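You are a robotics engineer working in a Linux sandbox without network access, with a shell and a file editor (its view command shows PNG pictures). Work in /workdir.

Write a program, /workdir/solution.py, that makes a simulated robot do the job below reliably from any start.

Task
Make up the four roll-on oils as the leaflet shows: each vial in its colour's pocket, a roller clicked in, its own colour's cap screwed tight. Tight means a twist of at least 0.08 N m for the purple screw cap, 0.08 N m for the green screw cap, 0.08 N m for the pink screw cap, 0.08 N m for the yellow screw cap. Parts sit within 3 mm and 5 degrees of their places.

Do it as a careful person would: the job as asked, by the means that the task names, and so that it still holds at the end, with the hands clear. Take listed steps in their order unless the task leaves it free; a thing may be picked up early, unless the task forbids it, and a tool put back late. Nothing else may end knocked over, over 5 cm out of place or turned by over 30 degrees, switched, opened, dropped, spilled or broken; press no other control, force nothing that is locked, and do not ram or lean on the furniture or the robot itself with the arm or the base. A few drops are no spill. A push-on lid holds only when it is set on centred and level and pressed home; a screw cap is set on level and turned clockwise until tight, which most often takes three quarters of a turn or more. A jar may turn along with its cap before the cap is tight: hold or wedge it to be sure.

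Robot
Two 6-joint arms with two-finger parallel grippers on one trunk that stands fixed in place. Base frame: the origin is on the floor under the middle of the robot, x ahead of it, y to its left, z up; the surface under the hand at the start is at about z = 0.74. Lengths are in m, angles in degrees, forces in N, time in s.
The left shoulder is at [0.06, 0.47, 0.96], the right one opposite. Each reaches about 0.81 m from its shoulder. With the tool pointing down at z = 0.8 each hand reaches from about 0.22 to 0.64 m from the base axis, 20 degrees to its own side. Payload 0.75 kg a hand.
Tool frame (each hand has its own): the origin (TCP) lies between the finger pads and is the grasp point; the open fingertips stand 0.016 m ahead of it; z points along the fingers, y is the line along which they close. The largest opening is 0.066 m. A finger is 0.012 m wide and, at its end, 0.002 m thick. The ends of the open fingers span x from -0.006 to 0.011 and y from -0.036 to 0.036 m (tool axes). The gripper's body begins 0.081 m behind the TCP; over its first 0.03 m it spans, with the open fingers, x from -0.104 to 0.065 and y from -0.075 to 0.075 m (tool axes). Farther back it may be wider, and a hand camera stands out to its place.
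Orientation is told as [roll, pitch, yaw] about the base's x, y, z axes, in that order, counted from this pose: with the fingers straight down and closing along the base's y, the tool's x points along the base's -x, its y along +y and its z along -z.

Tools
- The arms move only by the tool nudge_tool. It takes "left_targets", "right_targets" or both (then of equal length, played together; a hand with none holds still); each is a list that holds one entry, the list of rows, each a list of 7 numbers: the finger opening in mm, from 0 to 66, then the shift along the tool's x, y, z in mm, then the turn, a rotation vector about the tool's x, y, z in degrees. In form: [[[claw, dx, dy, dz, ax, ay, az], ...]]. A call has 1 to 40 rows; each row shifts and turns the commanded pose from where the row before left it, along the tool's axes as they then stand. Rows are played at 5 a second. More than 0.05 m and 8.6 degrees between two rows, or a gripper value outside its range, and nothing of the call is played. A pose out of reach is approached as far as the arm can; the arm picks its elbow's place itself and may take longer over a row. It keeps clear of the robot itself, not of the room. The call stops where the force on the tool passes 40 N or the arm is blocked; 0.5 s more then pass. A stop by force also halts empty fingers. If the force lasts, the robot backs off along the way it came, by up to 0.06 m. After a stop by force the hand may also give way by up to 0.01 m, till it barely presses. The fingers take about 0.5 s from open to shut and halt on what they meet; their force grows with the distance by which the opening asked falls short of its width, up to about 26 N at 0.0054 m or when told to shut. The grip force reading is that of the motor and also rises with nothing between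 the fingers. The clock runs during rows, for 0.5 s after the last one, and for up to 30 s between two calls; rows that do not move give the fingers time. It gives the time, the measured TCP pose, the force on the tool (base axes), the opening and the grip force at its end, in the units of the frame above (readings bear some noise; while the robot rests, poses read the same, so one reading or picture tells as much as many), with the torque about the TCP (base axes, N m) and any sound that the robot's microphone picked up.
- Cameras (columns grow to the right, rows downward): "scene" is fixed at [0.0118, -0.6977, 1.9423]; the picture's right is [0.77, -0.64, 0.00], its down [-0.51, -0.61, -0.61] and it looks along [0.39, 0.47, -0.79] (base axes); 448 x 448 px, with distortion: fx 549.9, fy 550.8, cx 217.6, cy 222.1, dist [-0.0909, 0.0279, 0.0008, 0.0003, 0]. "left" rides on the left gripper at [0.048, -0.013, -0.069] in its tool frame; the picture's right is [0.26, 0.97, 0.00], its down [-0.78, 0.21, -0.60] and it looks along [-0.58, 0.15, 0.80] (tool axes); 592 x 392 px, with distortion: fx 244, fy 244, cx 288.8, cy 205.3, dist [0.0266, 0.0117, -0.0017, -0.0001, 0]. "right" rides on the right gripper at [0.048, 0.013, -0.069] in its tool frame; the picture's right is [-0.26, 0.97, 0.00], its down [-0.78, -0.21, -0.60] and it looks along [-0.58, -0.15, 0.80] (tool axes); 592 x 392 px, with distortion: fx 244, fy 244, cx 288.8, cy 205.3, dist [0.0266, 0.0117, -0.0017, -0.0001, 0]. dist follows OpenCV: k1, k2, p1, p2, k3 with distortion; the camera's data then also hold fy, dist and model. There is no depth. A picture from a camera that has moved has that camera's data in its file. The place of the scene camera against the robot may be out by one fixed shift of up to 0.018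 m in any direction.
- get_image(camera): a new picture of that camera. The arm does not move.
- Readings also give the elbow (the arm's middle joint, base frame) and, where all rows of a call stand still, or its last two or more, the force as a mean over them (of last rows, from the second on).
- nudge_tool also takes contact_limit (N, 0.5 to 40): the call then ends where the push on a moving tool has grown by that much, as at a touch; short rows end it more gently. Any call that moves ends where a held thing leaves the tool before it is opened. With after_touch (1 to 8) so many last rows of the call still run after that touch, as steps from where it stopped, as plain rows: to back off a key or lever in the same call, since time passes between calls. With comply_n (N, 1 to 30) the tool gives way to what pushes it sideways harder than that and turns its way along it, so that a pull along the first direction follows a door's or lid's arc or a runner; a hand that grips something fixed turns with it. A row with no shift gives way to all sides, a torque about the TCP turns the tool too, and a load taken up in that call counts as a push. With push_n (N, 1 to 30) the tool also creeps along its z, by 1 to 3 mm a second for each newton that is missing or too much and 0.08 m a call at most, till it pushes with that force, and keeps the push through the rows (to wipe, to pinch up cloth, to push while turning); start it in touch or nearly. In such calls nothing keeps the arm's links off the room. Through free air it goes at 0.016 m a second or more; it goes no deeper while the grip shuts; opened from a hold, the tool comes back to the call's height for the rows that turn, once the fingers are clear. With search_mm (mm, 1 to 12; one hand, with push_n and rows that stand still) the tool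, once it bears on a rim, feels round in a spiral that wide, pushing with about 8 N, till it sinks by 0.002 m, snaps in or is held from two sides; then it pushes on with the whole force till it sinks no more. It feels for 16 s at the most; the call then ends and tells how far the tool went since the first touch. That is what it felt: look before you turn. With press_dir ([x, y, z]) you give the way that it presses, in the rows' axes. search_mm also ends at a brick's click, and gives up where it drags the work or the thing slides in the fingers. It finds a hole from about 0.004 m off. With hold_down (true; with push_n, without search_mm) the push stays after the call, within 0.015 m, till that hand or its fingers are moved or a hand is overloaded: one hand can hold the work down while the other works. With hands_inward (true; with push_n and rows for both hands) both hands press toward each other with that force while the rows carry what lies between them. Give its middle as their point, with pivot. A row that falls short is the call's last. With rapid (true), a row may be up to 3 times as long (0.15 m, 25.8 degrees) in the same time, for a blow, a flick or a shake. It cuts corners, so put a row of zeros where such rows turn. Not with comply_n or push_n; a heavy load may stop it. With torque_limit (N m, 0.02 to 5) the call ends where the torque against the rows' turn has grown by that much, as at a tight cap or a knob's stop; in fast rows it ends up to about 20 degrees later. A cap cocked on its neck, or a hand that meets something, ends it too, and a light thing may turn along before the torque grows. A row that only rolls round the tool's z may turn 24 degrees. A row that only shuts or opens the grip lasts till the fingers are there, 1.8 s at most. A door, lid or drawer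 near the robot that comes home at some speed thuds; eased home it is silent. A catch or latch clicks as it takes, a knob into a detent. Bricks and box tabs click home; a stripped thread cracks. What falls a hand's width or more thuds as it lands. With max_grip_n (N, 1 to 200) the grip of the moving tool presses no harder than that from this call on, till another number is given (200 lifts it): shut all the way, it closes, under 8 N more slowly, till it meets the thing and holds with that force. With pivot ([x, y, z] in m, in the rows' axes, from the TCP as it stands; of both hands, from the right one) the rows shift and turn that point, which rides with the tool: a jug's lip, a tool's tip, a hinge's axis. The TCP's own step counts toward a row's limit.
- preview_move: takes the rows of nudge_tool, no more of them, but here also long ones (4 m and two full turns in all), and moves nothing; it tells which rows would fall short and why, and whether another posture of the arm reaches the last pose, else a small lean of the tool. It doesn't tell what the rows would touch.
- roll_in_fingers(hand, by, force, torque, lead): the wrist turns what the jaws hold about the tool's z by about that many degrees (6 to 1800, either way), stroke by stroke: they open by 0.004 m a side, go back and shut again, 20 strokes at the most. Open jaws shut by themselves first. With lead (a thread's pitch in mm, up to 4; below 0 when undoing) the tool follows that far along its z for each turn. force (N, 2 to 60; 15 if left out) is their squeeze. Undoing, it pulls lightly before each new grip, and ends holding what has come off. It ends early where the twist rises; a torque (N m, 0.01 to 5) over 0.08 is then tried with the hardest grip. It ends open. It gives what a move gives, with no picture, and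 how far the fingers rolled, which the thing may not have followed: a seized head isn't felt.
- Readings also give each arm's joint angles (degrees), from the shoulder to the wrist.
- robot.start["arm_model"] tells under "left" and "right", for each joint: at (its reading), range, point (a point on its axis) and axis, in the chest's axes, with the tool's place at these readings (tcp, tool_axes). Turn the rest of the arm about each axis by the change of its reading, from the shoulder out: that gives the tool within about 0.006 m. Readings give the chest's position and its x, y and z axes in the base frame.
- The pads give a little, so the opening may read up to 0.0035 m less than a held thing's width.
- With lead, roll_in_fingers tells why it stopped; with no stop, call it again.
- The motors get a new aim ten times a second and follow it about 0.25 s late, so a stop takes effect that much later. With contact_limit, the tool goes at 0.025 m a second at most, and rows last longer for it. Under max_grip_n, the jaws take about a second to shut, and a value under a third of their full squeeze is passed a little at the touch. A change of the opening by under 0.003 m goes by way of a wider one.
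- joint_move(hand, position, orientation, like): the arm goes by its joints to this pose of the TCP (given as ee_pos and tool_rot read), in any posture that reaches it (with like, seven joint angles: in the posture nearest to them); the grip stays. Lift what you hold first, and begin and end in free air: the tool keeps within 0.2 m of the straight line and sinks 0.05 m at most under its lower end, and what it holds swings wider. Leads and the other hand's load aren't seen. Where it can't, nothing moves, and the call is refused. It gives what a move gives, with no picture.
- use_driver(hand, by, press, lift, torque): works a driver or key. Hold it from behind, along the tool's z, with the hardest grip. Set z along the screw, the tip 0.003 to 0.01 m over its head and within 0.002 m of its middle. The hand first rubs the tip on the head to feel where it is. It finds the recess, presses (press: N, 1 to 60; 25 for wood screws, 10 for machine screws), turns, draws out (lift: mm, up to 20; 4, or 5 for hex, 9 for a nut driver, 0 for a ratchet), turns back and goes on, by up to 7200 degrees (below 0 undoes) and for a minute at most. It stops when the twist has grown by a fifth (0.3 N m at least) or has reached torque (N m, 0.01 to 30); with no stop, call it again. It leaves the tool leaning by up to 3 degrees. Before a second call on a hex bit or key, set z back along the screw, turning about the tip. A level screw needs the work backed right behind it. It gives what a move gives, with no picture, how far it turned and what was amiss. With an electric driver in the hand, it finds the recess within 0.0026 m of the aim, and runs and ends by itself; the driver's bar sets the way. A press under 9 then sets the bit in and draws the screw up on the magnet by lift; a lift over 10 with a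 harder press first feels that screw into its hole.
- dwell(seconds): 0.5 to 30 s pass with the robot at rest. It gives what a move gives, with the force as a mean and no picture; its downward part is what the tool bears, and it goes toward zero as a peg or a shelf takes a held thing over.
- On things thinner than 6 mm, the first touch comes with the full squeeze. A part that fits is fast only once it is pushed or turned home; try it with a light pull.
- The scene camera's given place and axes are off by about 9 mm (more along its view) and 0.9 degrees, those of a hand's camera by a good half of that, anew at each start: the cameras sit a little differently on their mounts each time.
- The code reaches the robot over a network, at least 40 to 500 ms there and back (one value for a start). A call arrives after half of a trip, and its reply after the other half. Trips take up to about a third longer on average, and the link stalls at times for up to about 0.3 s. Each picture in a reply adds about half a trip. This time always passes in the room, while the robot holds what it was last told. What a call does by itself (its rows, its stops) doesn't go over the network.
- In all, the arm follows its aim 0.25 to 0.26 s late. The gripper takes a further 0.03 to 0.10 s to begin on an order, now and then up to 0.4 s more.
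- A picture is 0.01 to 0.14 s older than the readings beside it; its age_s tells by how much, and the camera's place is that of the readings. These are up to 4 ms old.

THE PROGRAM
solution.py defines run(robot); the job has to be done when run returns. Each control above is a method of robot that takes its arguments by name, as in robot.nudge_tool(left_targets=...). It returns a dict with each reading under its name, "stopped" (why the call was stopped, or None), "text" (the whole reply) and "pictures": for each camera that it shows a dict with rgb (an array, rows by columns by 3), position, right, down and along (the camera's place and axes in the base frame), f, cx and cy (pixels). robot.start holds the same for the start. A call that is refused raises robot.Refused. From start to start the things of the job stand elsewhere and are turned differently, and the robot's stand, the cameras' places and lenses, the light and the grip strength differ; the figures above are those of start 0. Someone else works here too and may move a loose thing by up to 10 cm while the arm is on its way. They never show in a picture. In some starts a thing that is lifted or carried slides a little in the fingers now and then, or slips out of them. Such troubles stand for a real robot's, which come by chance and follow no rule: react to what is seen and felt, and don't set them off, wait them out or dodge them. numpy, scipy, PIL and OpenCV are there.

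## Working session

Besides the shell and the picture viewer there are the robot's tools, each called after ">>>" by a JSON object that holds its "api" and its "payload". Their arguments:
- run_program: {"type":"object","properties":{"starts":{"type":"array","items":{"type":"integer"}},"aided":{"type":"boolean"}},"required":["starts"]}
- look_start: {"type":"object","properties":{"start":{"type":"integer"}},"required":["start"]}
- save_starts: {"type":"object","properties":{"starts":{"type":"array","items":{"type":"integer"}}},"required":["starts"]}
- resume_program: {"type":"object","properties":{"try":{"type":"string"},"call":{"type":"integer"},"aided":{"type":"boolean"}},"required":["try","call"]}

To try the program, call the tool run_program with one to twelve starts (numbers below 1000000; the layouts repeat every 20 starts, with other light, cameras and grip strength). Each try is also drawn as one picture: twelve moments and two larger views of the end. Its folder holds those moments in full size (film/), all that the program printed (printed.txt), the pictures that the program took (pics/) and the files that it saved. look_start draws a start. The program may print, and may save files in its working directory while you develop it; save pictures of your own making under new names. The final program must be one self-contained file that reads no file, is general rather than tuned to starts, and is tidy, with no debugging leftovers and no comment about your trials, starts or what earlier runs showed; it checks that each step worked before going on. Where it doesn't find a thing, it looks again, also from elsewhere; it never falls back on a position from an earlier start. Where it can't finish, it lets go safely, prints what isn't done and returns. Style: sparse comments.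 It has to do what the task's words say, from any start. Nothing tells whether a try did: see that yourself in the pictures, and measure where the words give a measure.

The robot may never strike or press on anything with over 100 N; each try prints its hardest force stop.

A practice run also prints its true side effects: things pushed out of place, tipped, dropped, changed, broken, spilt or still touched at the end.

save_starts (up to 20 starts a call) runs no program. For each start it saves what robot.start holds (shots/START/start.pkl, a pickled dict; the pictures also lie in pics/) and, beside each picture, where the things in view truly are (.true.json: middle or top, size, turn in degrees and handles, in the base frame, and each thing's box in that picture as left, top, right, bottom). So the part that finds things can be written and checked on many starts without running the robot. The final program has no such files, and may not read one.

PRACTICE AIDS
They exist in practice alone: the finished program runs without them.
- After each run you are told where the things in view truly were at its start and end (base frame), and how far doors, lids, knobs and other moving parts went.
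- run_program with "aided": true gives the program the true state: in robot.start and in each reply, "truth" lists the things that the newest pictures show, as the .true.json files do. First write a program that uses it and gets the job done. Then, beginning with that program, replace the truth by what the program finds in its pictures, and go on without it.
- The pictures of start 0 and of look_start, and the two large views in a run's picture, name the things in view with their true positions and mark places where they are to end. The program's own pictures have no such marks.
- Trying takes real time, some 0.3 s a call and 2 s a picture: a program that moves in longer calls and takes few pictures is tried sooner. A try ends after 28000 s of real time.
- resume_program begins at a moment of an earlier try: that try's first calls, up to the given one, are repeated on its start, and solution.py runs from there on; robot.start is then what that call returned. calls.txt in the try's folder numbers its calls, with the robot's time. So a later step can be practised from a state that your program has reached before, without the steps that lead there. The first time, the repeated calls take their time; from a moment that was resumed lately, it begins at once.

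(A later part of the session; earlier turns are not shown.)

>>> {"api": "run_program", "payload": {"starts": [1005,1051,45,1030,1052,1000,1017,1036,1023,1034,1041,1058], "aided": true}}

```text
start 1005: the program ran to its end; ended at 1155 s after 631 calls; force stops 0; side effects: none; picture: runs/038_start1005/film.png
truly, at the start (base frame, m): slate filling block middle [0.544, -0.045, 0.754], turned -67.0 degrees; lavender oil vial middle [0.603, 0.214, 0.784], turned -92.0 degrees; mint oil vial middle [0.527, 0.308, 0.784], turned -92.0 degrees; rose oil vial middle [0.607, 0.304, 0.784], turned -92.0 degrees; lemon oil vial middle [0.523, 0.218, 0.784], turned -92.0 degrees; roller ball middle [0.615, -0.315, 0.764], turned -90.0 degrees; purple screw cap middle [0.535, -0.416, 0.763], turned -90.0 degrees; roller ball middle [0.615, -0.365, 0.764], turned -90.0 degrees; green screw cap middle [0.535, -0.312, 0.763], turned -90.0 degrees; roller ball middle [0.615, -0.415, 0.764], turned -90.0 degrees; pink screw cap middle [0.535, -0.468, 0.763], turned -90.0 degrees; roller ball middle [0.615, -0.465, 0.764], turned -90.0 degrees; yellow screw cap middle [0.535, -0.364, 0.763], turned -90.0 degrees; roller board middle [0.565, -0.39, 0.751], turned -90.0 degrees; oil bottle board middle [0.555, 0.261, 0.744], turned -92.0 degrees
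truly, at the end (base frame, m): slate filling block middle [0.332, -0.075, 0.754], turned -144.0 degrees; lavender oil vial middle [0.402, -0.034, 0.788], turned -145.0 degrees; mint oil vial middle [0.358, -0.066, 0.788], turned -145.0 degrees; rose oil vial middle [0.315, -0.098, 0.788], turned -145.0 degrees; lemon oil vial middle [0.271, -0.13, 0.788], turned -145.0 degrees; roller ball middle [0.271, -0.13, 0.827], turned -51.0 degrees; purple screw cap middle [0.402, -0.034, 0.828], turned -46.0 degrees; roller ball middle [0.315, -0.098, 0.827], turned -45.0 degrees; green screw cap middle [0.358, -0.066, 0.828], turned -54.0 degrees; roller ball middle [0.358, -0.066, 0.827], turned -45.0 degrees; roller ball middle [0.402, -0.034, 0.827], turned -42.0 degrees; oil bottle board middle [0.555, 0.261, 0.744], turned -92.0 degrees; roller board middle [0.566, -0.39, 0.751], turned -90.0 degrees
the cap is no longer where it was

start 1051: the program ran to its end; ended at 1188 s after 647 calls; force stops 0; side effects: none; picture: runs/038_start1051/film.png
truly, at the start (base frame, m): slate filling block middle [0.596, -0.031, 0.754], turned -78.0 degrees; lavender oil vial middle [0.613, 0.199, 0.784], turned -93.0 degrees; mint oil vial middle [0.538, 0.294, 0.784], turned -93.0 degrees; rose oil vial middle [0.618, 0.289, 0.784], turned -93.0 degrees; lemon oil vial middle [0.533, 0.204, 0.784], turned -93.0 degrees; roller ball middle [0.591, -0.308, 0.764], turned -82.0 degrees; purple screw cap middle [0.527, -0.419, 0.763], turned -82.0 degrees; roller ball middle [0.599, -0.357, 0.764], turned -82.0 degrees; green screw cap middle [0.512, -0.316, 0.763], turned -82.0 degrees; roller ball middle [0.606, -0.407, 0.764], turned -82.0 degrees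; pink screw cap middle [0.534, -0.471, 0.763], turned -82.0 degrees; roller ball middle [0.613, -0.456, 0.764], turned -82.0 degrees; yellow screw cap middle [0.519, -0.368, 0.763], turned -82.0 degrees; oil bottle board middle [0.565, 0.247, 0.744], turned -93.0 degrees; roller board middle [0.553, -0.389, 0.751], turned -82.0 degrees
truly, at the end (base frame, m): slate filling block middle [0.333, -0.081, 0.754], turned -154.0 degrees; lavender oil vial middle [0.409, -0.052, 0.788], turned -156.0 degrees; mint oil vial middle [0.361, -0.076, 0.788], turned -154.0 degrees; rose oil vial middle [0.312, -0.1, 0.788], turned -155.0 degrees; lemon oil vial middle [0.263, -0.123, 0.788], turned -154.0 degrees; roller ball middle [0.263, -0.123, 0.827], turned -41.0 degrees; purple screw cap middle [0.409, -0.052, 0.828], turned -40.0 degrees; roller ball middle [0.361, -0.076, 0.827], turned -40.0 degrees; green screw cap middle [0.361, -0.076, 0.828], turned -50.0 degrees; roller ball middle [0.409, -0.052, 0.827], turned -40.0 degrees; pink screw cap middle [0.312, -0.1, 0.828], turned -17.0 degrees; roller ball middle [0.312, -0.1, 0.827], turned -29.0 degrees; yellow screw cap middle [0.263, -0.123, 0.828], turned -32.0 degrees; roller board middle [0.555, -0.39, 0.751], turned -82.0 degrees; oil bottle board middle [0.565, 0.247, 0.744], turned -93.0 degrees
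the vial has slid in the fingers
the cap is no longer where it was

start 45: the program ran to its end; ended at 1402 s after 630 calls; force stops 0; side effects: none; picture: runs/038_start45/film.png
truly, at the start (base frame, m): slate filling block middle [0.544, -0.045, 0.754], turned -67.0 degrees; lavender oil vial middle [0.603, 0.214, 0.784], turned -92.0 degrees; mint oil vial middle [0.527, 0.308, 0.784], turned -92.0 degrees; rose oil vial middle [0.607, 0.304, 0.784], turned -92.0 degrees; lemon oil vial middle [0.523, 0.218, 0.784], turned -92.0 degrees; roller ball middle [0.615, -0.315, 0.764], turned -90.0 degrees; purple screw cap middle [0.535, -0.416, 0.763], turned -90.0 degrees; roller ball middle [0.615, -0.365, 0.764], turned -90.0 degrees; green screw cap middle [0.535, -0.312, 0.763], turned -90.0 degrees; roller ball middle [0.615, -0.415, 0.764], turned -90.0 degrees; pink screw cap middle [0.535, -0.468, 0.763], turned -90.0 degrees; roller ball middle [0.615, -0.465, 0.764], turned -90.0 degrees; yellow screw cap middle [0.535, -0.364, 0.763], turned -90.0 degrees; roller board middle [0.565, -0.39, 0.751], turned -90.0 degrees; oil bottle board middle [0.555, 0.261, 0.744], turned -92.0 degrees
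truly, at the end (base frame, m): slate filling block middle [0.333, -0.075, 0.754], turned -143.0 degrees; lavender oil vial middle [0.403, -0.033, 0.788], turned -145.0 degrees; mint oil vial middle [0.359, -0.065, 0.788], turned -144.0 degrees; rose oil vial middle [0.316, -0.097, 0.788], turned -145.0 degrees; lemon oil vial middle [0.273, -0.129, 0.788], turned -145.0 degrees; roller ball middle [0.273, -0.129, 0.827], turned -49.0 degrees; purple screw cap middle [0.403, -0.033, 0.828], turned -48.0 degrees; roller ball middle [0.316, -0.097, 0.827], turned -45.0 degrees; green screw cap middle [0.359, -0.065, 0.828], turned -55.0 degrees; roller ball middle [0.359, -0.065, 0.827], turned -43.0 degrees; pink screw cap middle [0.316, -0.097, 0.828], turned -36.0 degrees; yellow screw cap middle [0.273, -0.129, 0.828], turned -47.0 degrees; oil bottle board middle [0.555, 0.261, 0.744], turned -92.0 degrees; roller board middle [0.566, -0.39, 0.751], turned -90.0 degrees

start 1030: the program ran to its end; ended at 1413 s after 628 calls; force stops 0; side effects: none; picture: runs/038_start1030/film.png
truly, at the start (base frame, m): slate filling block middle [0.543, -0.093, 0.754], turned -100.0 degrees; lavender oil vial middle [0.603, 0.2, 0.784], turned -93.0 degrees; mint oil vial middle [0.528, 0.294, 0.784], turned -93.0 degrees; rose oil vial middle [0.608, 0.29, 0.784], turned -93.0 degrees; lemon oil vial middle [0.523, 0.204, 0.784], turned -93.0 degrees; roller ball middle [0.601, -0.305, 0.764], turned -94.0 degrees; purple screw cap middle [0.514, -0.401, 0.763], turned -94.0 degrees; roller ball middle [0.597, -0.355, 0.764], turned -94.0 degrees; green screw cap middle [0.521, -0.297, 0.763], turned -94.0 degrees; roller ball middle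 [0.594, -0.405, 0.764], turned -94.0 degrees; pink screw cap middle [0.511, -0.453, 0.763], turned -94.0 degrees; roller ball middle [0.591, -0.455, 0.764], turned -94.0 degrees; yellow screw cap middle [0.518, -0.349, 0.763], turned -94.0 degrees; oil bottle board middle [0.555, 0.248, 0.744], turned -93.0 degrees; roller board middle [0.546, -0.377, 0.751], turned -94.0 degrees
truly, at the end (base frame, m): slate filling block middle [0.333, -0.068, 0.754], turned -164.0 degrees; lavender oil vial middle [0.413, -0.054, 0.788], turned -166.0 degrees; mint oil vial middle [0.361, -0.068, 0.788], turned -166.0 degrees; rose oil vial middle [0.309, -0.082, 0.788], turned -166.0 degrees; lemon oil vial middle [0.257, -0.097, 0.788], turned -165.0 degrees; roller ball middle [0.257, -0.097, 0.827], turned -48.0 degrees; purple screw cap middle [0.413, -0.054, 0.828], turned -52.0 degrees; roller ball middle [0.309, -0.082, 0.827], turned -50.0 degrees; green screw cap middle [0.361, -0.068, 0.828], turned -59.0 degrees; roller ball middle [0.361, -0.068, 0.827], turned -49.0 degrees; pink screw cap middle [0.309, -0.082, 0.828], turned -36.0 degrees; roller ball middle [0.413, -0.054, 0.827], turned -51.0 degrees; yellow screw cap middle [0.257, -0.097, 0.828], turned -42.0 degrees; roller board middle [0.547, -0.377, 0.751], turned -94.0 degrees; oil bottle board middle [0.555, 0.248, 0.744], turned -93.0 degrees

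start 1052: the program ran to its end; ended at 1236 s after 654 calls; force stops 0; side effects: none; picture: runs/038_start1052/film.png
truly, at the start (base frame, m): slate filling block middle [0.559, -0.044, 0.754], turned -107.0 degrees; lavender oil vial middle [0.625, 0.207, 0.784], turned -82.0 degrees; mint oil vial middle [0.533, 0.285, 0.784], turned -82.0 degrees; rose oil vial middle [0.612, 0.296, 0.784], turned -82.0 degrees; lemon oil vial middle [0.545, 0.196, 0.784], turned -82.0 degrees; roller ball middle [0.624, -0.315, 0.764], turned -91.0 degrees; purple screw cap middle [0.542, -0.415, 0.763], turned -91.0 degrees; roller ball middle [0.623, -0.365, 0.764], turned -91.0 degrees; green screw cap middle [0.544, -0.311, 0.763], turned -91.0 degrees; roller ball middle [0.622, -0.415, 0.764], turned -91.0 degrees; pink screw cap middle [0.542, -0.467, 0.763], turned -91.0 degrees; roller ball middle [0.622, -0.465, 0.764], turned -91.0 degrees; yellow screw cap middle [0.543, -0.363, 0.763], turned -91.0 degrees; oil bottle board middle [0.569, 0.245, 0.744], turned -82.0 degrees; roller board middle [0.573, -0.39, 0.751], turned -91.0 degrees
truly, at the end (base frame, m): slate filling block middle [0.33, -0.081, 0.754], turned -142.0 degrees; lavender oil vial middle [0.399, -0.037, 0.788], turned -142.0 degrees; mint oil vial middle [0.357, -0.07, 0.788], turned -143.0 degrees; rose oil vial middle [0.314, -0.104, 0.788], turned -143.0 degrees; lemon oil vial middle [0.272, -0.137, 0.788], turned -143.0 degrees; roller ball middle [0.272, -0.137, 0.827], turned -48.0 degrees; purple screw cap middle [0.399, -0.037, 0.828], turned -46.0 degrees; roller ball middle [0.314, -0.104, 0.827], turned -47.0 degrees; green screw cap middle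 [0.357, -0.07, 0.828], turned -51.0 degrees; roller ball middle [0.357, -0.07, 0.827], turned -43.0 degrees; pink screw cap middle [0.314, -0.104, 0.828], turned -37.0 degrees; roller ball middle [0.399, -0.037, 0.827], turned -39.0 degrees; yellow screw cap middle [0.272, -0.137, 0.828], turned -42.0 degrees; roller board middle [0.575, -0.39, 0.751], turned -90.0 degrees; oil bottle board middle [0.569, 0.245, 0.744], turned -82.0 degrees
the cap does not sit in the fingers as it should

start 1000: the program ran to its end; ended at 1147 s after 628 calls; force stops 0; side effects: none; picture: runs/038_start1000/film.png
truly, at the start (base frame, m): slate filling block middle [0.577, -0.021, 0.754], turned -112.0 degrees; lavender oil vial middle [0.607, 0.205, 0.784], turned -99.0 degrees; mint oil vial middle [0.542, 0.306, 0.784], turned -99.0 degrees; rose oil vial middle [0.621, 0.294, 0.784], turned -99.0 degrees; lemon oil vial middle [0.528, 0.217, 0.784], turned -99.0 degrees; roller ball middle [0.611, -0.321, 0.764], turned -84.0 degrees; purple screw cap middle [0.542, -0.43, 0.763], turned -84.0 degrees; roller ball middle [0.617, -0.371, 0.764], turned -84.0 degrees; green screw cap middle [0.532, -0.327, 0.763], turned -84.0 degrees; roller ball middle [0.622, -0.421, 0.764], turned -84.0 degrees; pink screw cap middle [0.547, -0.482, 0.763], turned -84.0 degrees; roller ball middle [0.627, -0.471, 0.764], turned -84.0 degrees; yellow screw cap middle [0.537, -0.378, 0.763], turned -84.0 degrees
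truly, at the end (base frame, m): slate filling block middle [0.316, -0.072, 0.754], turned -144.0 degrees; lavender oil vial middle [0.386, -0.03, 0.788], turned -145.0 degrees; mint oil vial middle [0.342, -0.062, 0.788], turned -145.0 degrees; rose oil vial middle [0.299, -0.094, 0.788], turned -146.0 degrees; lemon oil vial middle [0.255, -0.126, 0.788], turned -145.0 degrees; roller ball middle [0.299, -0.094, 0.827], turned -46.0 degrees; purple screw cap middle [0.386, -0.03, 0.828], turned -34.0 degrees; roller ball middle [0.386, -0.03, 0.827], turned -44.0 degrees; green screw cap middle [0.342, -0.062, 0.828], turned -45.0 degrees; roller ball middle [0.342, -0.062, 0.827], turned -37.0 degrees; pink screw cap middle [0.299, -0.094, 0.828], turned -24.0 degrees; yellow screw cap middle [0.255, -0.126, 0.828], turned -38.0 degrees; oil bottle board middle [0.564, 0.257, 0.744], turned -99.0 degrees; roller board middle [0.572, -0.4, 0.751], turned -84.0 degrees

start 1017: the program ran to its end; ended at 1339 s after 649 calls; force stops 0; side effects: none; picture: runs/038_start1017/film.png
truly, at the start (base frame, m): slate filling block middle [0.547, -0.06, 0.754], turned -87.0 degrees; lavender oil vial middle [0.613, 0.201, 0.784], turned -87.0 degrees; mint oil vial middle [0.529, 0.288, 0.784], turned -87.0 degrees; rose oil vial middle [0.609, 0.291, 0.784], turned -87.0 degrees; lemon oil vial middle [0.533, 0.198, 0.784], turned -87.0 degrees; roller ball middle [0.627, -0.314, 0.764], turned -90.0 degrees; purple screw cap middle [0.548, -0.416, 0.763], turned -90.0 degrees; roller ball middle [0.627, -0.364, 0.764], turned -90.0 degrees; green screw cap middle [0.547, -0.312, 0.763], turned -90.0 degrees; roller ball middle [0.628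, -0.414, 0.764], turned -90.0 degrees; pink screw cap middle [0.548, -0.468, 0.763], turned -90.0 degrees; roller ball middle [0.628, -0.464, 0.764], turned -90.0 degrees; yellow screw cap middle [0.547, -0.364, 0.763], turned -90.0 degrees; oil bottle board middle [0.561, 0.244, 0.744], turned -87.0 degrees; roller board middle [0.578, -0.389, 0.751], turned -90.0 degrees
truly, at the end (base frame, m): slate filling block middle [0.305, -0.061, 0.754], turned -146.0 degrees; lavender oil vial middle [0.376, -0.022, 0.788], turned -147.0 degrees; mint oil vial middle [0.332, -0.052, 0.788], turned -148.0 degrees; rose oil vial middle [0.287, -0.083, 0.788], turned -147.0 degrees; lemon oil vial middle [0.242, -0.113, 0.788], turned -148.0 degrees; roller ball middle [0.242, -0.113, 0.827], turned -43.0 degrees; purple screw cap middle [0.376, -0.022, 0.828], turned -55.0 degrees; roller ball middle [0.287, -0.083, 0.827], turned -44.0 degrees; green screw cap middle [0.332, -0.052, 0.828], turned -52.0 degrees; roller ball middle [0.332, -0.052, 0.827], turned -42.0 degrees; pink screw cap middle [0.287, -0.083, 0.828], turned -33.0 degrees; roller ball middle [0.376, -0.022, 0.827], turned -28.0 degrees; yellow screw cap middle [0.242, -0.113, 0.828], turned -45.0 degrees; oil bottle board middle [0.561, 0.244, 0.744], turned -87.0 degrees; roller board middle [0.581, -0.388, 0.751], turned -90.0 degrees

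start 1036: the program ran to its end; ended at 1166 s after 628 calls; force stops 0; side effects: none; picture: runs/038_start1036/film.png
truly, at the start (base frame, m): slate filling block middle [0.59, -0.123, 0.754], turned -87.0 degrees; lavender oil vial middle [0.618, 0.192, 0.784], turned -94.0 degrees; mint oil vial middle [0.545, 0.287, 0.784], turned -94.0 degrees; rose oil vial middle [0.625, 0.282, 0.784], turned -94.0 degrees; lemon oil vial middle [0.539, 0.198, 0.784], turned -94.0 degrees; roller ball middle [0.617, -0.311, 0.764], turned -90.0 degrees; purple screw cap middle [0.538, -0.412, 0.763], turned -90.0 degrees; roller ball middle [0.617, -0.361, 0.764], turned -90.0 degrees; green screw cap middle [0.537, -0.308, 0.763], turned -90.0 degrees; roller ball middle [0.618, -0.411, 0.764], turned -90.0 degrees; pink screw cap middle [0.538, -0.464, 0.763], turned -90.0 degrees; roller ball middle [0.618, -0.461, 0.764], turned -90.0 degrees; yellow screw cap middle [0.537, -0.36, 0.763], turned -90.0 degrees; roller board middle [0.568, -0.386, 0.751], turned -90.0 degrees
truly, at the end (base frame, m): slate filling block middle [0.337, -0.096, 0.754], turned -156.0 degrees; lavender oil vial middle [0.414, -0.07, 0.788], turned -157.0 degrees; mint oil vial middle [0.365, -0.092, 0.788], turned -157.0 degrees; rose oil vial middle [0.316, -0.115, 0.788], turned -157.0 degrees; lemon oil vial middle [0.266, -0.137, 0.788], turned -157.0 degrees; roller ball middle [0.266, -0.137, 0.827], turned -50.0 degrees; purple screw cap middle [0.414, -0.07, 0.828], turned -46.0 degrees; roller ball middle [0.316, -0.115, 0.827], turned -49.0 degrees; green screw cap middle [0.365, -0.092, 0.828], turned -59.0 degrees; roller ball middle [0.365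, -0.092, 0.827], turned -47.0 degrees; pink screw cap middle [0.316, -0.115, 0.828], turned -39.0 degrees; roller ball middle [0.414, -0.07, 0.827], turned -43.0 degrees; yellow screw cap middle [0.266, -0.137, 0.828], turned -44.0 degrees; roller board middle [0.57, -0.386, 0.751], turned -90.0 degrees; oil bottle board middle [0.572, 0.24, 0.744], turned -94.0 degrees

start 1023: the program ran to its end; ended at 1173 s after 618 calls; force stops 0; side effects: none; picture: runs/038_start1023/film.png
truly, at the start (base frame, m): slate filling block middle [0.585, -0.022, 0.754], turned -86.0 degrees; lavender oil vial middle [0.624, 0.198, 0.784], turned -92.0 degrees; mint oil vial middle [0.548, 0.291, 0.784], turned -92.0 degrees; rose oil vial middle [0.628, 0.288, 0.784], turned -92.0 degrees; lemon oil vial middle [0.544, 0.201, 0.784], turned -92.0 degrees; roller ball middle [0.608, -0.314, 0.764], turned -90.0 degrees; purple screw cap middle [0.528, -0.414, 0.763], turned -90.0 degrees; roller ball middle [0.608, -0.364, 0.764], turned -90.0 degrees; green screw cap middle [0.528, -0.31, 0.763], turned -90.0 degrees; roller ball middle [0.608, -0.414, 0.764], turned -90.0 degrees; pink screw cap middle [0.528, -0.466, 0.763], turned -90.0 degrees; roller ball middle [0.608, -0.464, 0.764], turned -90.0 degrees; yellow screw cap middle [0.528, -0.362, 0.763], turned -90.0 degrees; oil bottle board middle [0.576, 0.245, 0.744], turned -92.0 degrees; roller board middle [0.558, -0.389, 0.751], turned -90.0 degrees
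truly, at the end (base frame, m): slate filling block middle [0.322, -0.07, 0.754], turned -155.0 degrees; lavender oil vial middle [0.399, -0.043, 0.788], turned -155.0 degrees; mint oil vial middle [0.35, -0.066, 0.788], turned -156.0 degrees; rose oil vial middle [0.301, -0.089, 0.788], turned -156.0 degrees; lemon oil vial middle [0.252, -0.112, 0.788], turned -155.0 degrees; roller ball middle [0.252, -0.112, 0.827], turned -43.0 degrees; purple screw cap middle [0.399, -0.043, 0.828], turned -45.0 degrees; roller ball middle [0.301, -0.089, 0.827], turned -47.0 degrees; green screw cap middle [0.35, -0.066, 0.828], turned -56.0 degrees; roller ball middle [0.35, -0.066, 0.827], turned -43.0 degrees; pink screw cap middle [0.301, -0.089, 0.828], turned -52.0 degrees; roller ball middle [0.399, -0.043, 0.827], turned -40.0 degrees; yellow screw cap middle [0.252, -0.112, 0.828], turned -55.0 degrees; roller board middle [0.559, -0.39, 0.751], turned -90.0 degrees; oil bottle board middle [0.576, 0.245, 0.744], turned -92.0 degrees

start 1034: the program ran to its end; ended at 1144 s after 641 calls; force stops 0; side effects: none; picture: runs/038_start1034/film.png
truly, at the start (base frame, m): slate filling block middle [0.598, -0.068, 0.754], turned -113.0 degrees; lavender oil vial middle [0.62, 0.206, 0.784], turned -91.0 degrees; mint oil vial middle [0.541, 0.298, 0.784], turned -91.0 degrees; rose oil vial middle [0.621, 0.296, 0.784], turned -91.0 degrees; lemon oil vial middle [0.54, 0.208, 0.784], turned -91.0 degrees; roller ball middle [0.616, -0.32, 0.764], turned -87.0 degrees; purple screw cap middle [0.542, -0.426, 0.763], turned -87.0 degrees; roller ball middle [0.619, -0.37, 0.764], turned -87.0 degrees; green screw cap middle [0.536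, -0.322, 0.763], turned -87.0 degrees; roller ball middle [0.622, -0.42, 0.764], turned -87.0 degrees; pink screw cap middle [0.545, -0.478, 0.763], turned -87.0 degrees; roller ball middle [0.625, -0.47, 0.764], turned -87.0 degrees; yellow screw cap middle [0.539, -0.374, 0.763], turned -87.0 degrees; roller board middle [0.57, -0.398, 0.751], turned -87.0 degrees
truly, at the end (base frame, m): slate filling block middle [0.334, -0.082, 0.754], turned -146.0 degrees; lavender oil vial middle [0.406, -0.043, 0.788], turned -148.0 degrees; mint oil vial middle [0.362, -0.073, 0.788], turned -147.0 degrees; rose oil vial middle [0.316, -0.103, 0.788], turned -148.0 degrees; lemon oil vial middle [0.271, -0.133, 0.788], turned -148.0 degrees; roller ball middle [0.271, -0.133, 0.827], turned -45.0 degrees; purple screw cap middle [0.406, -0.043, 0.828], turned -62.0 degrees; roller ball middle [0.316, -0.103, 0.827], turned -43.0 degrees; green screw cap middle [0.362, -0.073, 0.828], turned -52.0 degrees; roller ball middle [0.362, -0.073, 0.827], turned -39.0 degrees; pink screw cap middle [0.316, -0.103, 0.828], turned -31.0 degrees; roller ball middle [0.406, -0.043, 0.827], turned -36.0 degrees; yellow screw cap middle [0.271, -0.133, 0.828], turned -37.0 degrees; roller board middle [0.57, -0.399, 0.751], turned -87.0 degrees; oil bottle board middle [0.57, 0.252, 0.744], turned -91.0 degrees

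start 1041: the program ran to its end; ended at 1121 s after 587 calls; force stops 0; side effects: none; picture: runs/038_start1041/film.png
truly, at the start (base frame, m): slate filling block middle [0.589, -0.055, 0.754], turned -64.0 degrees; lavender oil vial middle [0.628, 0.213, 0.784], turned -89.0 degrees; mint oil vial middle [0.547, 0.302, 0.784], turned -89.0 degrees; rose oil vial middle [0.627, 0.303, 0.784], turned -89.0 degrees; lemon oil vial middle [0.548, 0.212, 0.784], turned -89.0 degrees; roller ball middle [0.616, -0.323, 0.764], turned -101.0 degrees; purple screw cap middle [0.519, -0.407, 0.763], turned -101.0 degrees; roller ball middle [0.607, -0.372, 0.764], turned -101.0 degrees; green screw cap middle [0.538, -0.305, 0.763], turned -101.0 degrees; roller ball middle [0.598, -0.421, 0.764], turned -101.0 degrees; pink screw cap middle [0.509, -0.458, 0.763], turned -101.0 degrees; roller ball middle [0.588, -0.471, 0.764], turned -101.0 degrees; yellow screw cap middle [0.529, -0.356, 0.763], turned -101.0 degrees; roller board middle [0.553, -0.387, 0.751], turned -101.0 degrees; oil bottle board middle [0.577, 0.257, 0.744], turned -89.0 degrees
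truly, at the end (base frame, m): slate filling block middle [0.335, -0.074, 0.754], turned -154.0 degrees; lavender oil vial middle [0.412, -0.046, 0.788], turned -156.0 degrees; mint oil vial middle [0.363, -0.07, 0.788], turned -156.0 degrees; rose oil vial middle [0.314, -0.093, 0.788], turned -156.0 degrees; lemon oil vial middle [0.266, -0.117, 0.788], turned -156.0 degrees; roller ball middle [0.266, -0.117, 0.827], turned -57.0 degrees; purple screw cap middle [0.412, -0.046, 0.828], turned -54.0 degrees; roller ball middle [0.314, -0.093, 0.827], turned -55.0 degrees; green screw cap middle [0.363, -0.07, 0.828], turned -65.0 degrees; roller ball middle [0.363, -0.07, 0.827], turned -55.0 degrees; pink screw cap middle [0.314, -0.093, 0.828], turned -48.0 degrees; roller ball middle [0.412, -0.046, 0.827], turned -52.0 degrees; yellow screw cap middle [0.266, -0.117, 0.828], turned -56.0 degrees; roller board middle [0.554, -0.387, 0.751], turned -101.0 degrees; oil bottle board middle [0.577, 0.257, 0.744], turned -89.0 degrees

start 1058: the program ran to its end; ended at 1119 s after 620 calls; force stops 0; side effects: none; picture: runs/038_start1058/film.png
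truly, at the start (base frame, m): slate filling block middle [0.575, -0.081, 0.754], turned -90.0 degrees; lavender oil vial middle [0.614, 0.196, 0.784], turned -87.0 degrees; mint oil vial middle [0.53, 0.282, 0.784], turned -87.0 degrees; rose oil vial middle [0.61, 0.286, 0.784], turned -87.0 degrees; lemon oil vial middle [0.534, 0.193, 0.784], turned -87.0 degrees; roller ball middle [0.6, -0.313, 0.764], turned -87.0 degrees; purple screw cap middle [0.526, -0.419, 0.763], turned -87.0 degrees; roller ball middle [0.603, -0.363, 0.764], turned -87.0 degrees; green screw cap middle [0.52, -0.315, 0.763], turned -87.0 degrees; roller ball middle [0.606, -0.413, 0.764], turned -87.0 degrees; pink screw cap middle [0.529, -0.471, 0.763], turned -87.0 degrees; roller ball middle [0.609, -0.463, 0.764], turned -87.0 degrees; yellow screw cap middle [0.523, -0.367, 0.763], turned -87.0 degrees; roller board middle [0.555, -0.391, 0.751], turned -87.0 degrees; oil bottle board middle [0.562, 0.239, 0.744], turned -87.0 degrees
truly, at the end (base frame, m): slate filling block middle [0.334, -0.069, 0.754], turned -154.0 degrees; lavender oil vial middle [0.411, -0.041, 0.788], turned -155.0 degrees; mint oil vial middle [0.362, -0.064, 0.788], turned -156.0 degrees; rose oil vial middle [0.313, -0.088, 0.788], turned -156.0 degrees; lemon oil vial middle [0.264, -0.111, 0.788], turned -156.0 degrees; roller ball middle [0.264, -0.111, 0.827], turned -44.0 degrees; purple screw cap middle [0.411, -0.041, 0.828], turned -43.0 degrees; roller ball middle [0.313, -0.088, 0.827], turned -43.0 degrees; green screw cap middle [0.362, -0.064, 0.828], turned -54.0 degrees; roller ball middle [0.411, -0.041, 0.827], turned -41.0 degrees; pink screw cap middle [0.313, -0.088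, 0.828], turned -32.0 degrees; roller ball middle [0.362, -0.064, 0.827], turned -36.0 degrees; yellow screw cap middle [0.264, -0.111, 0.828], turned -41.0 degrees; roller board middle [0.557, -0.391, 0.751], turned -87.0 degrees; oil bottle board middle [0.562, 0.239, 0.744], turned -87.0 degrees
```

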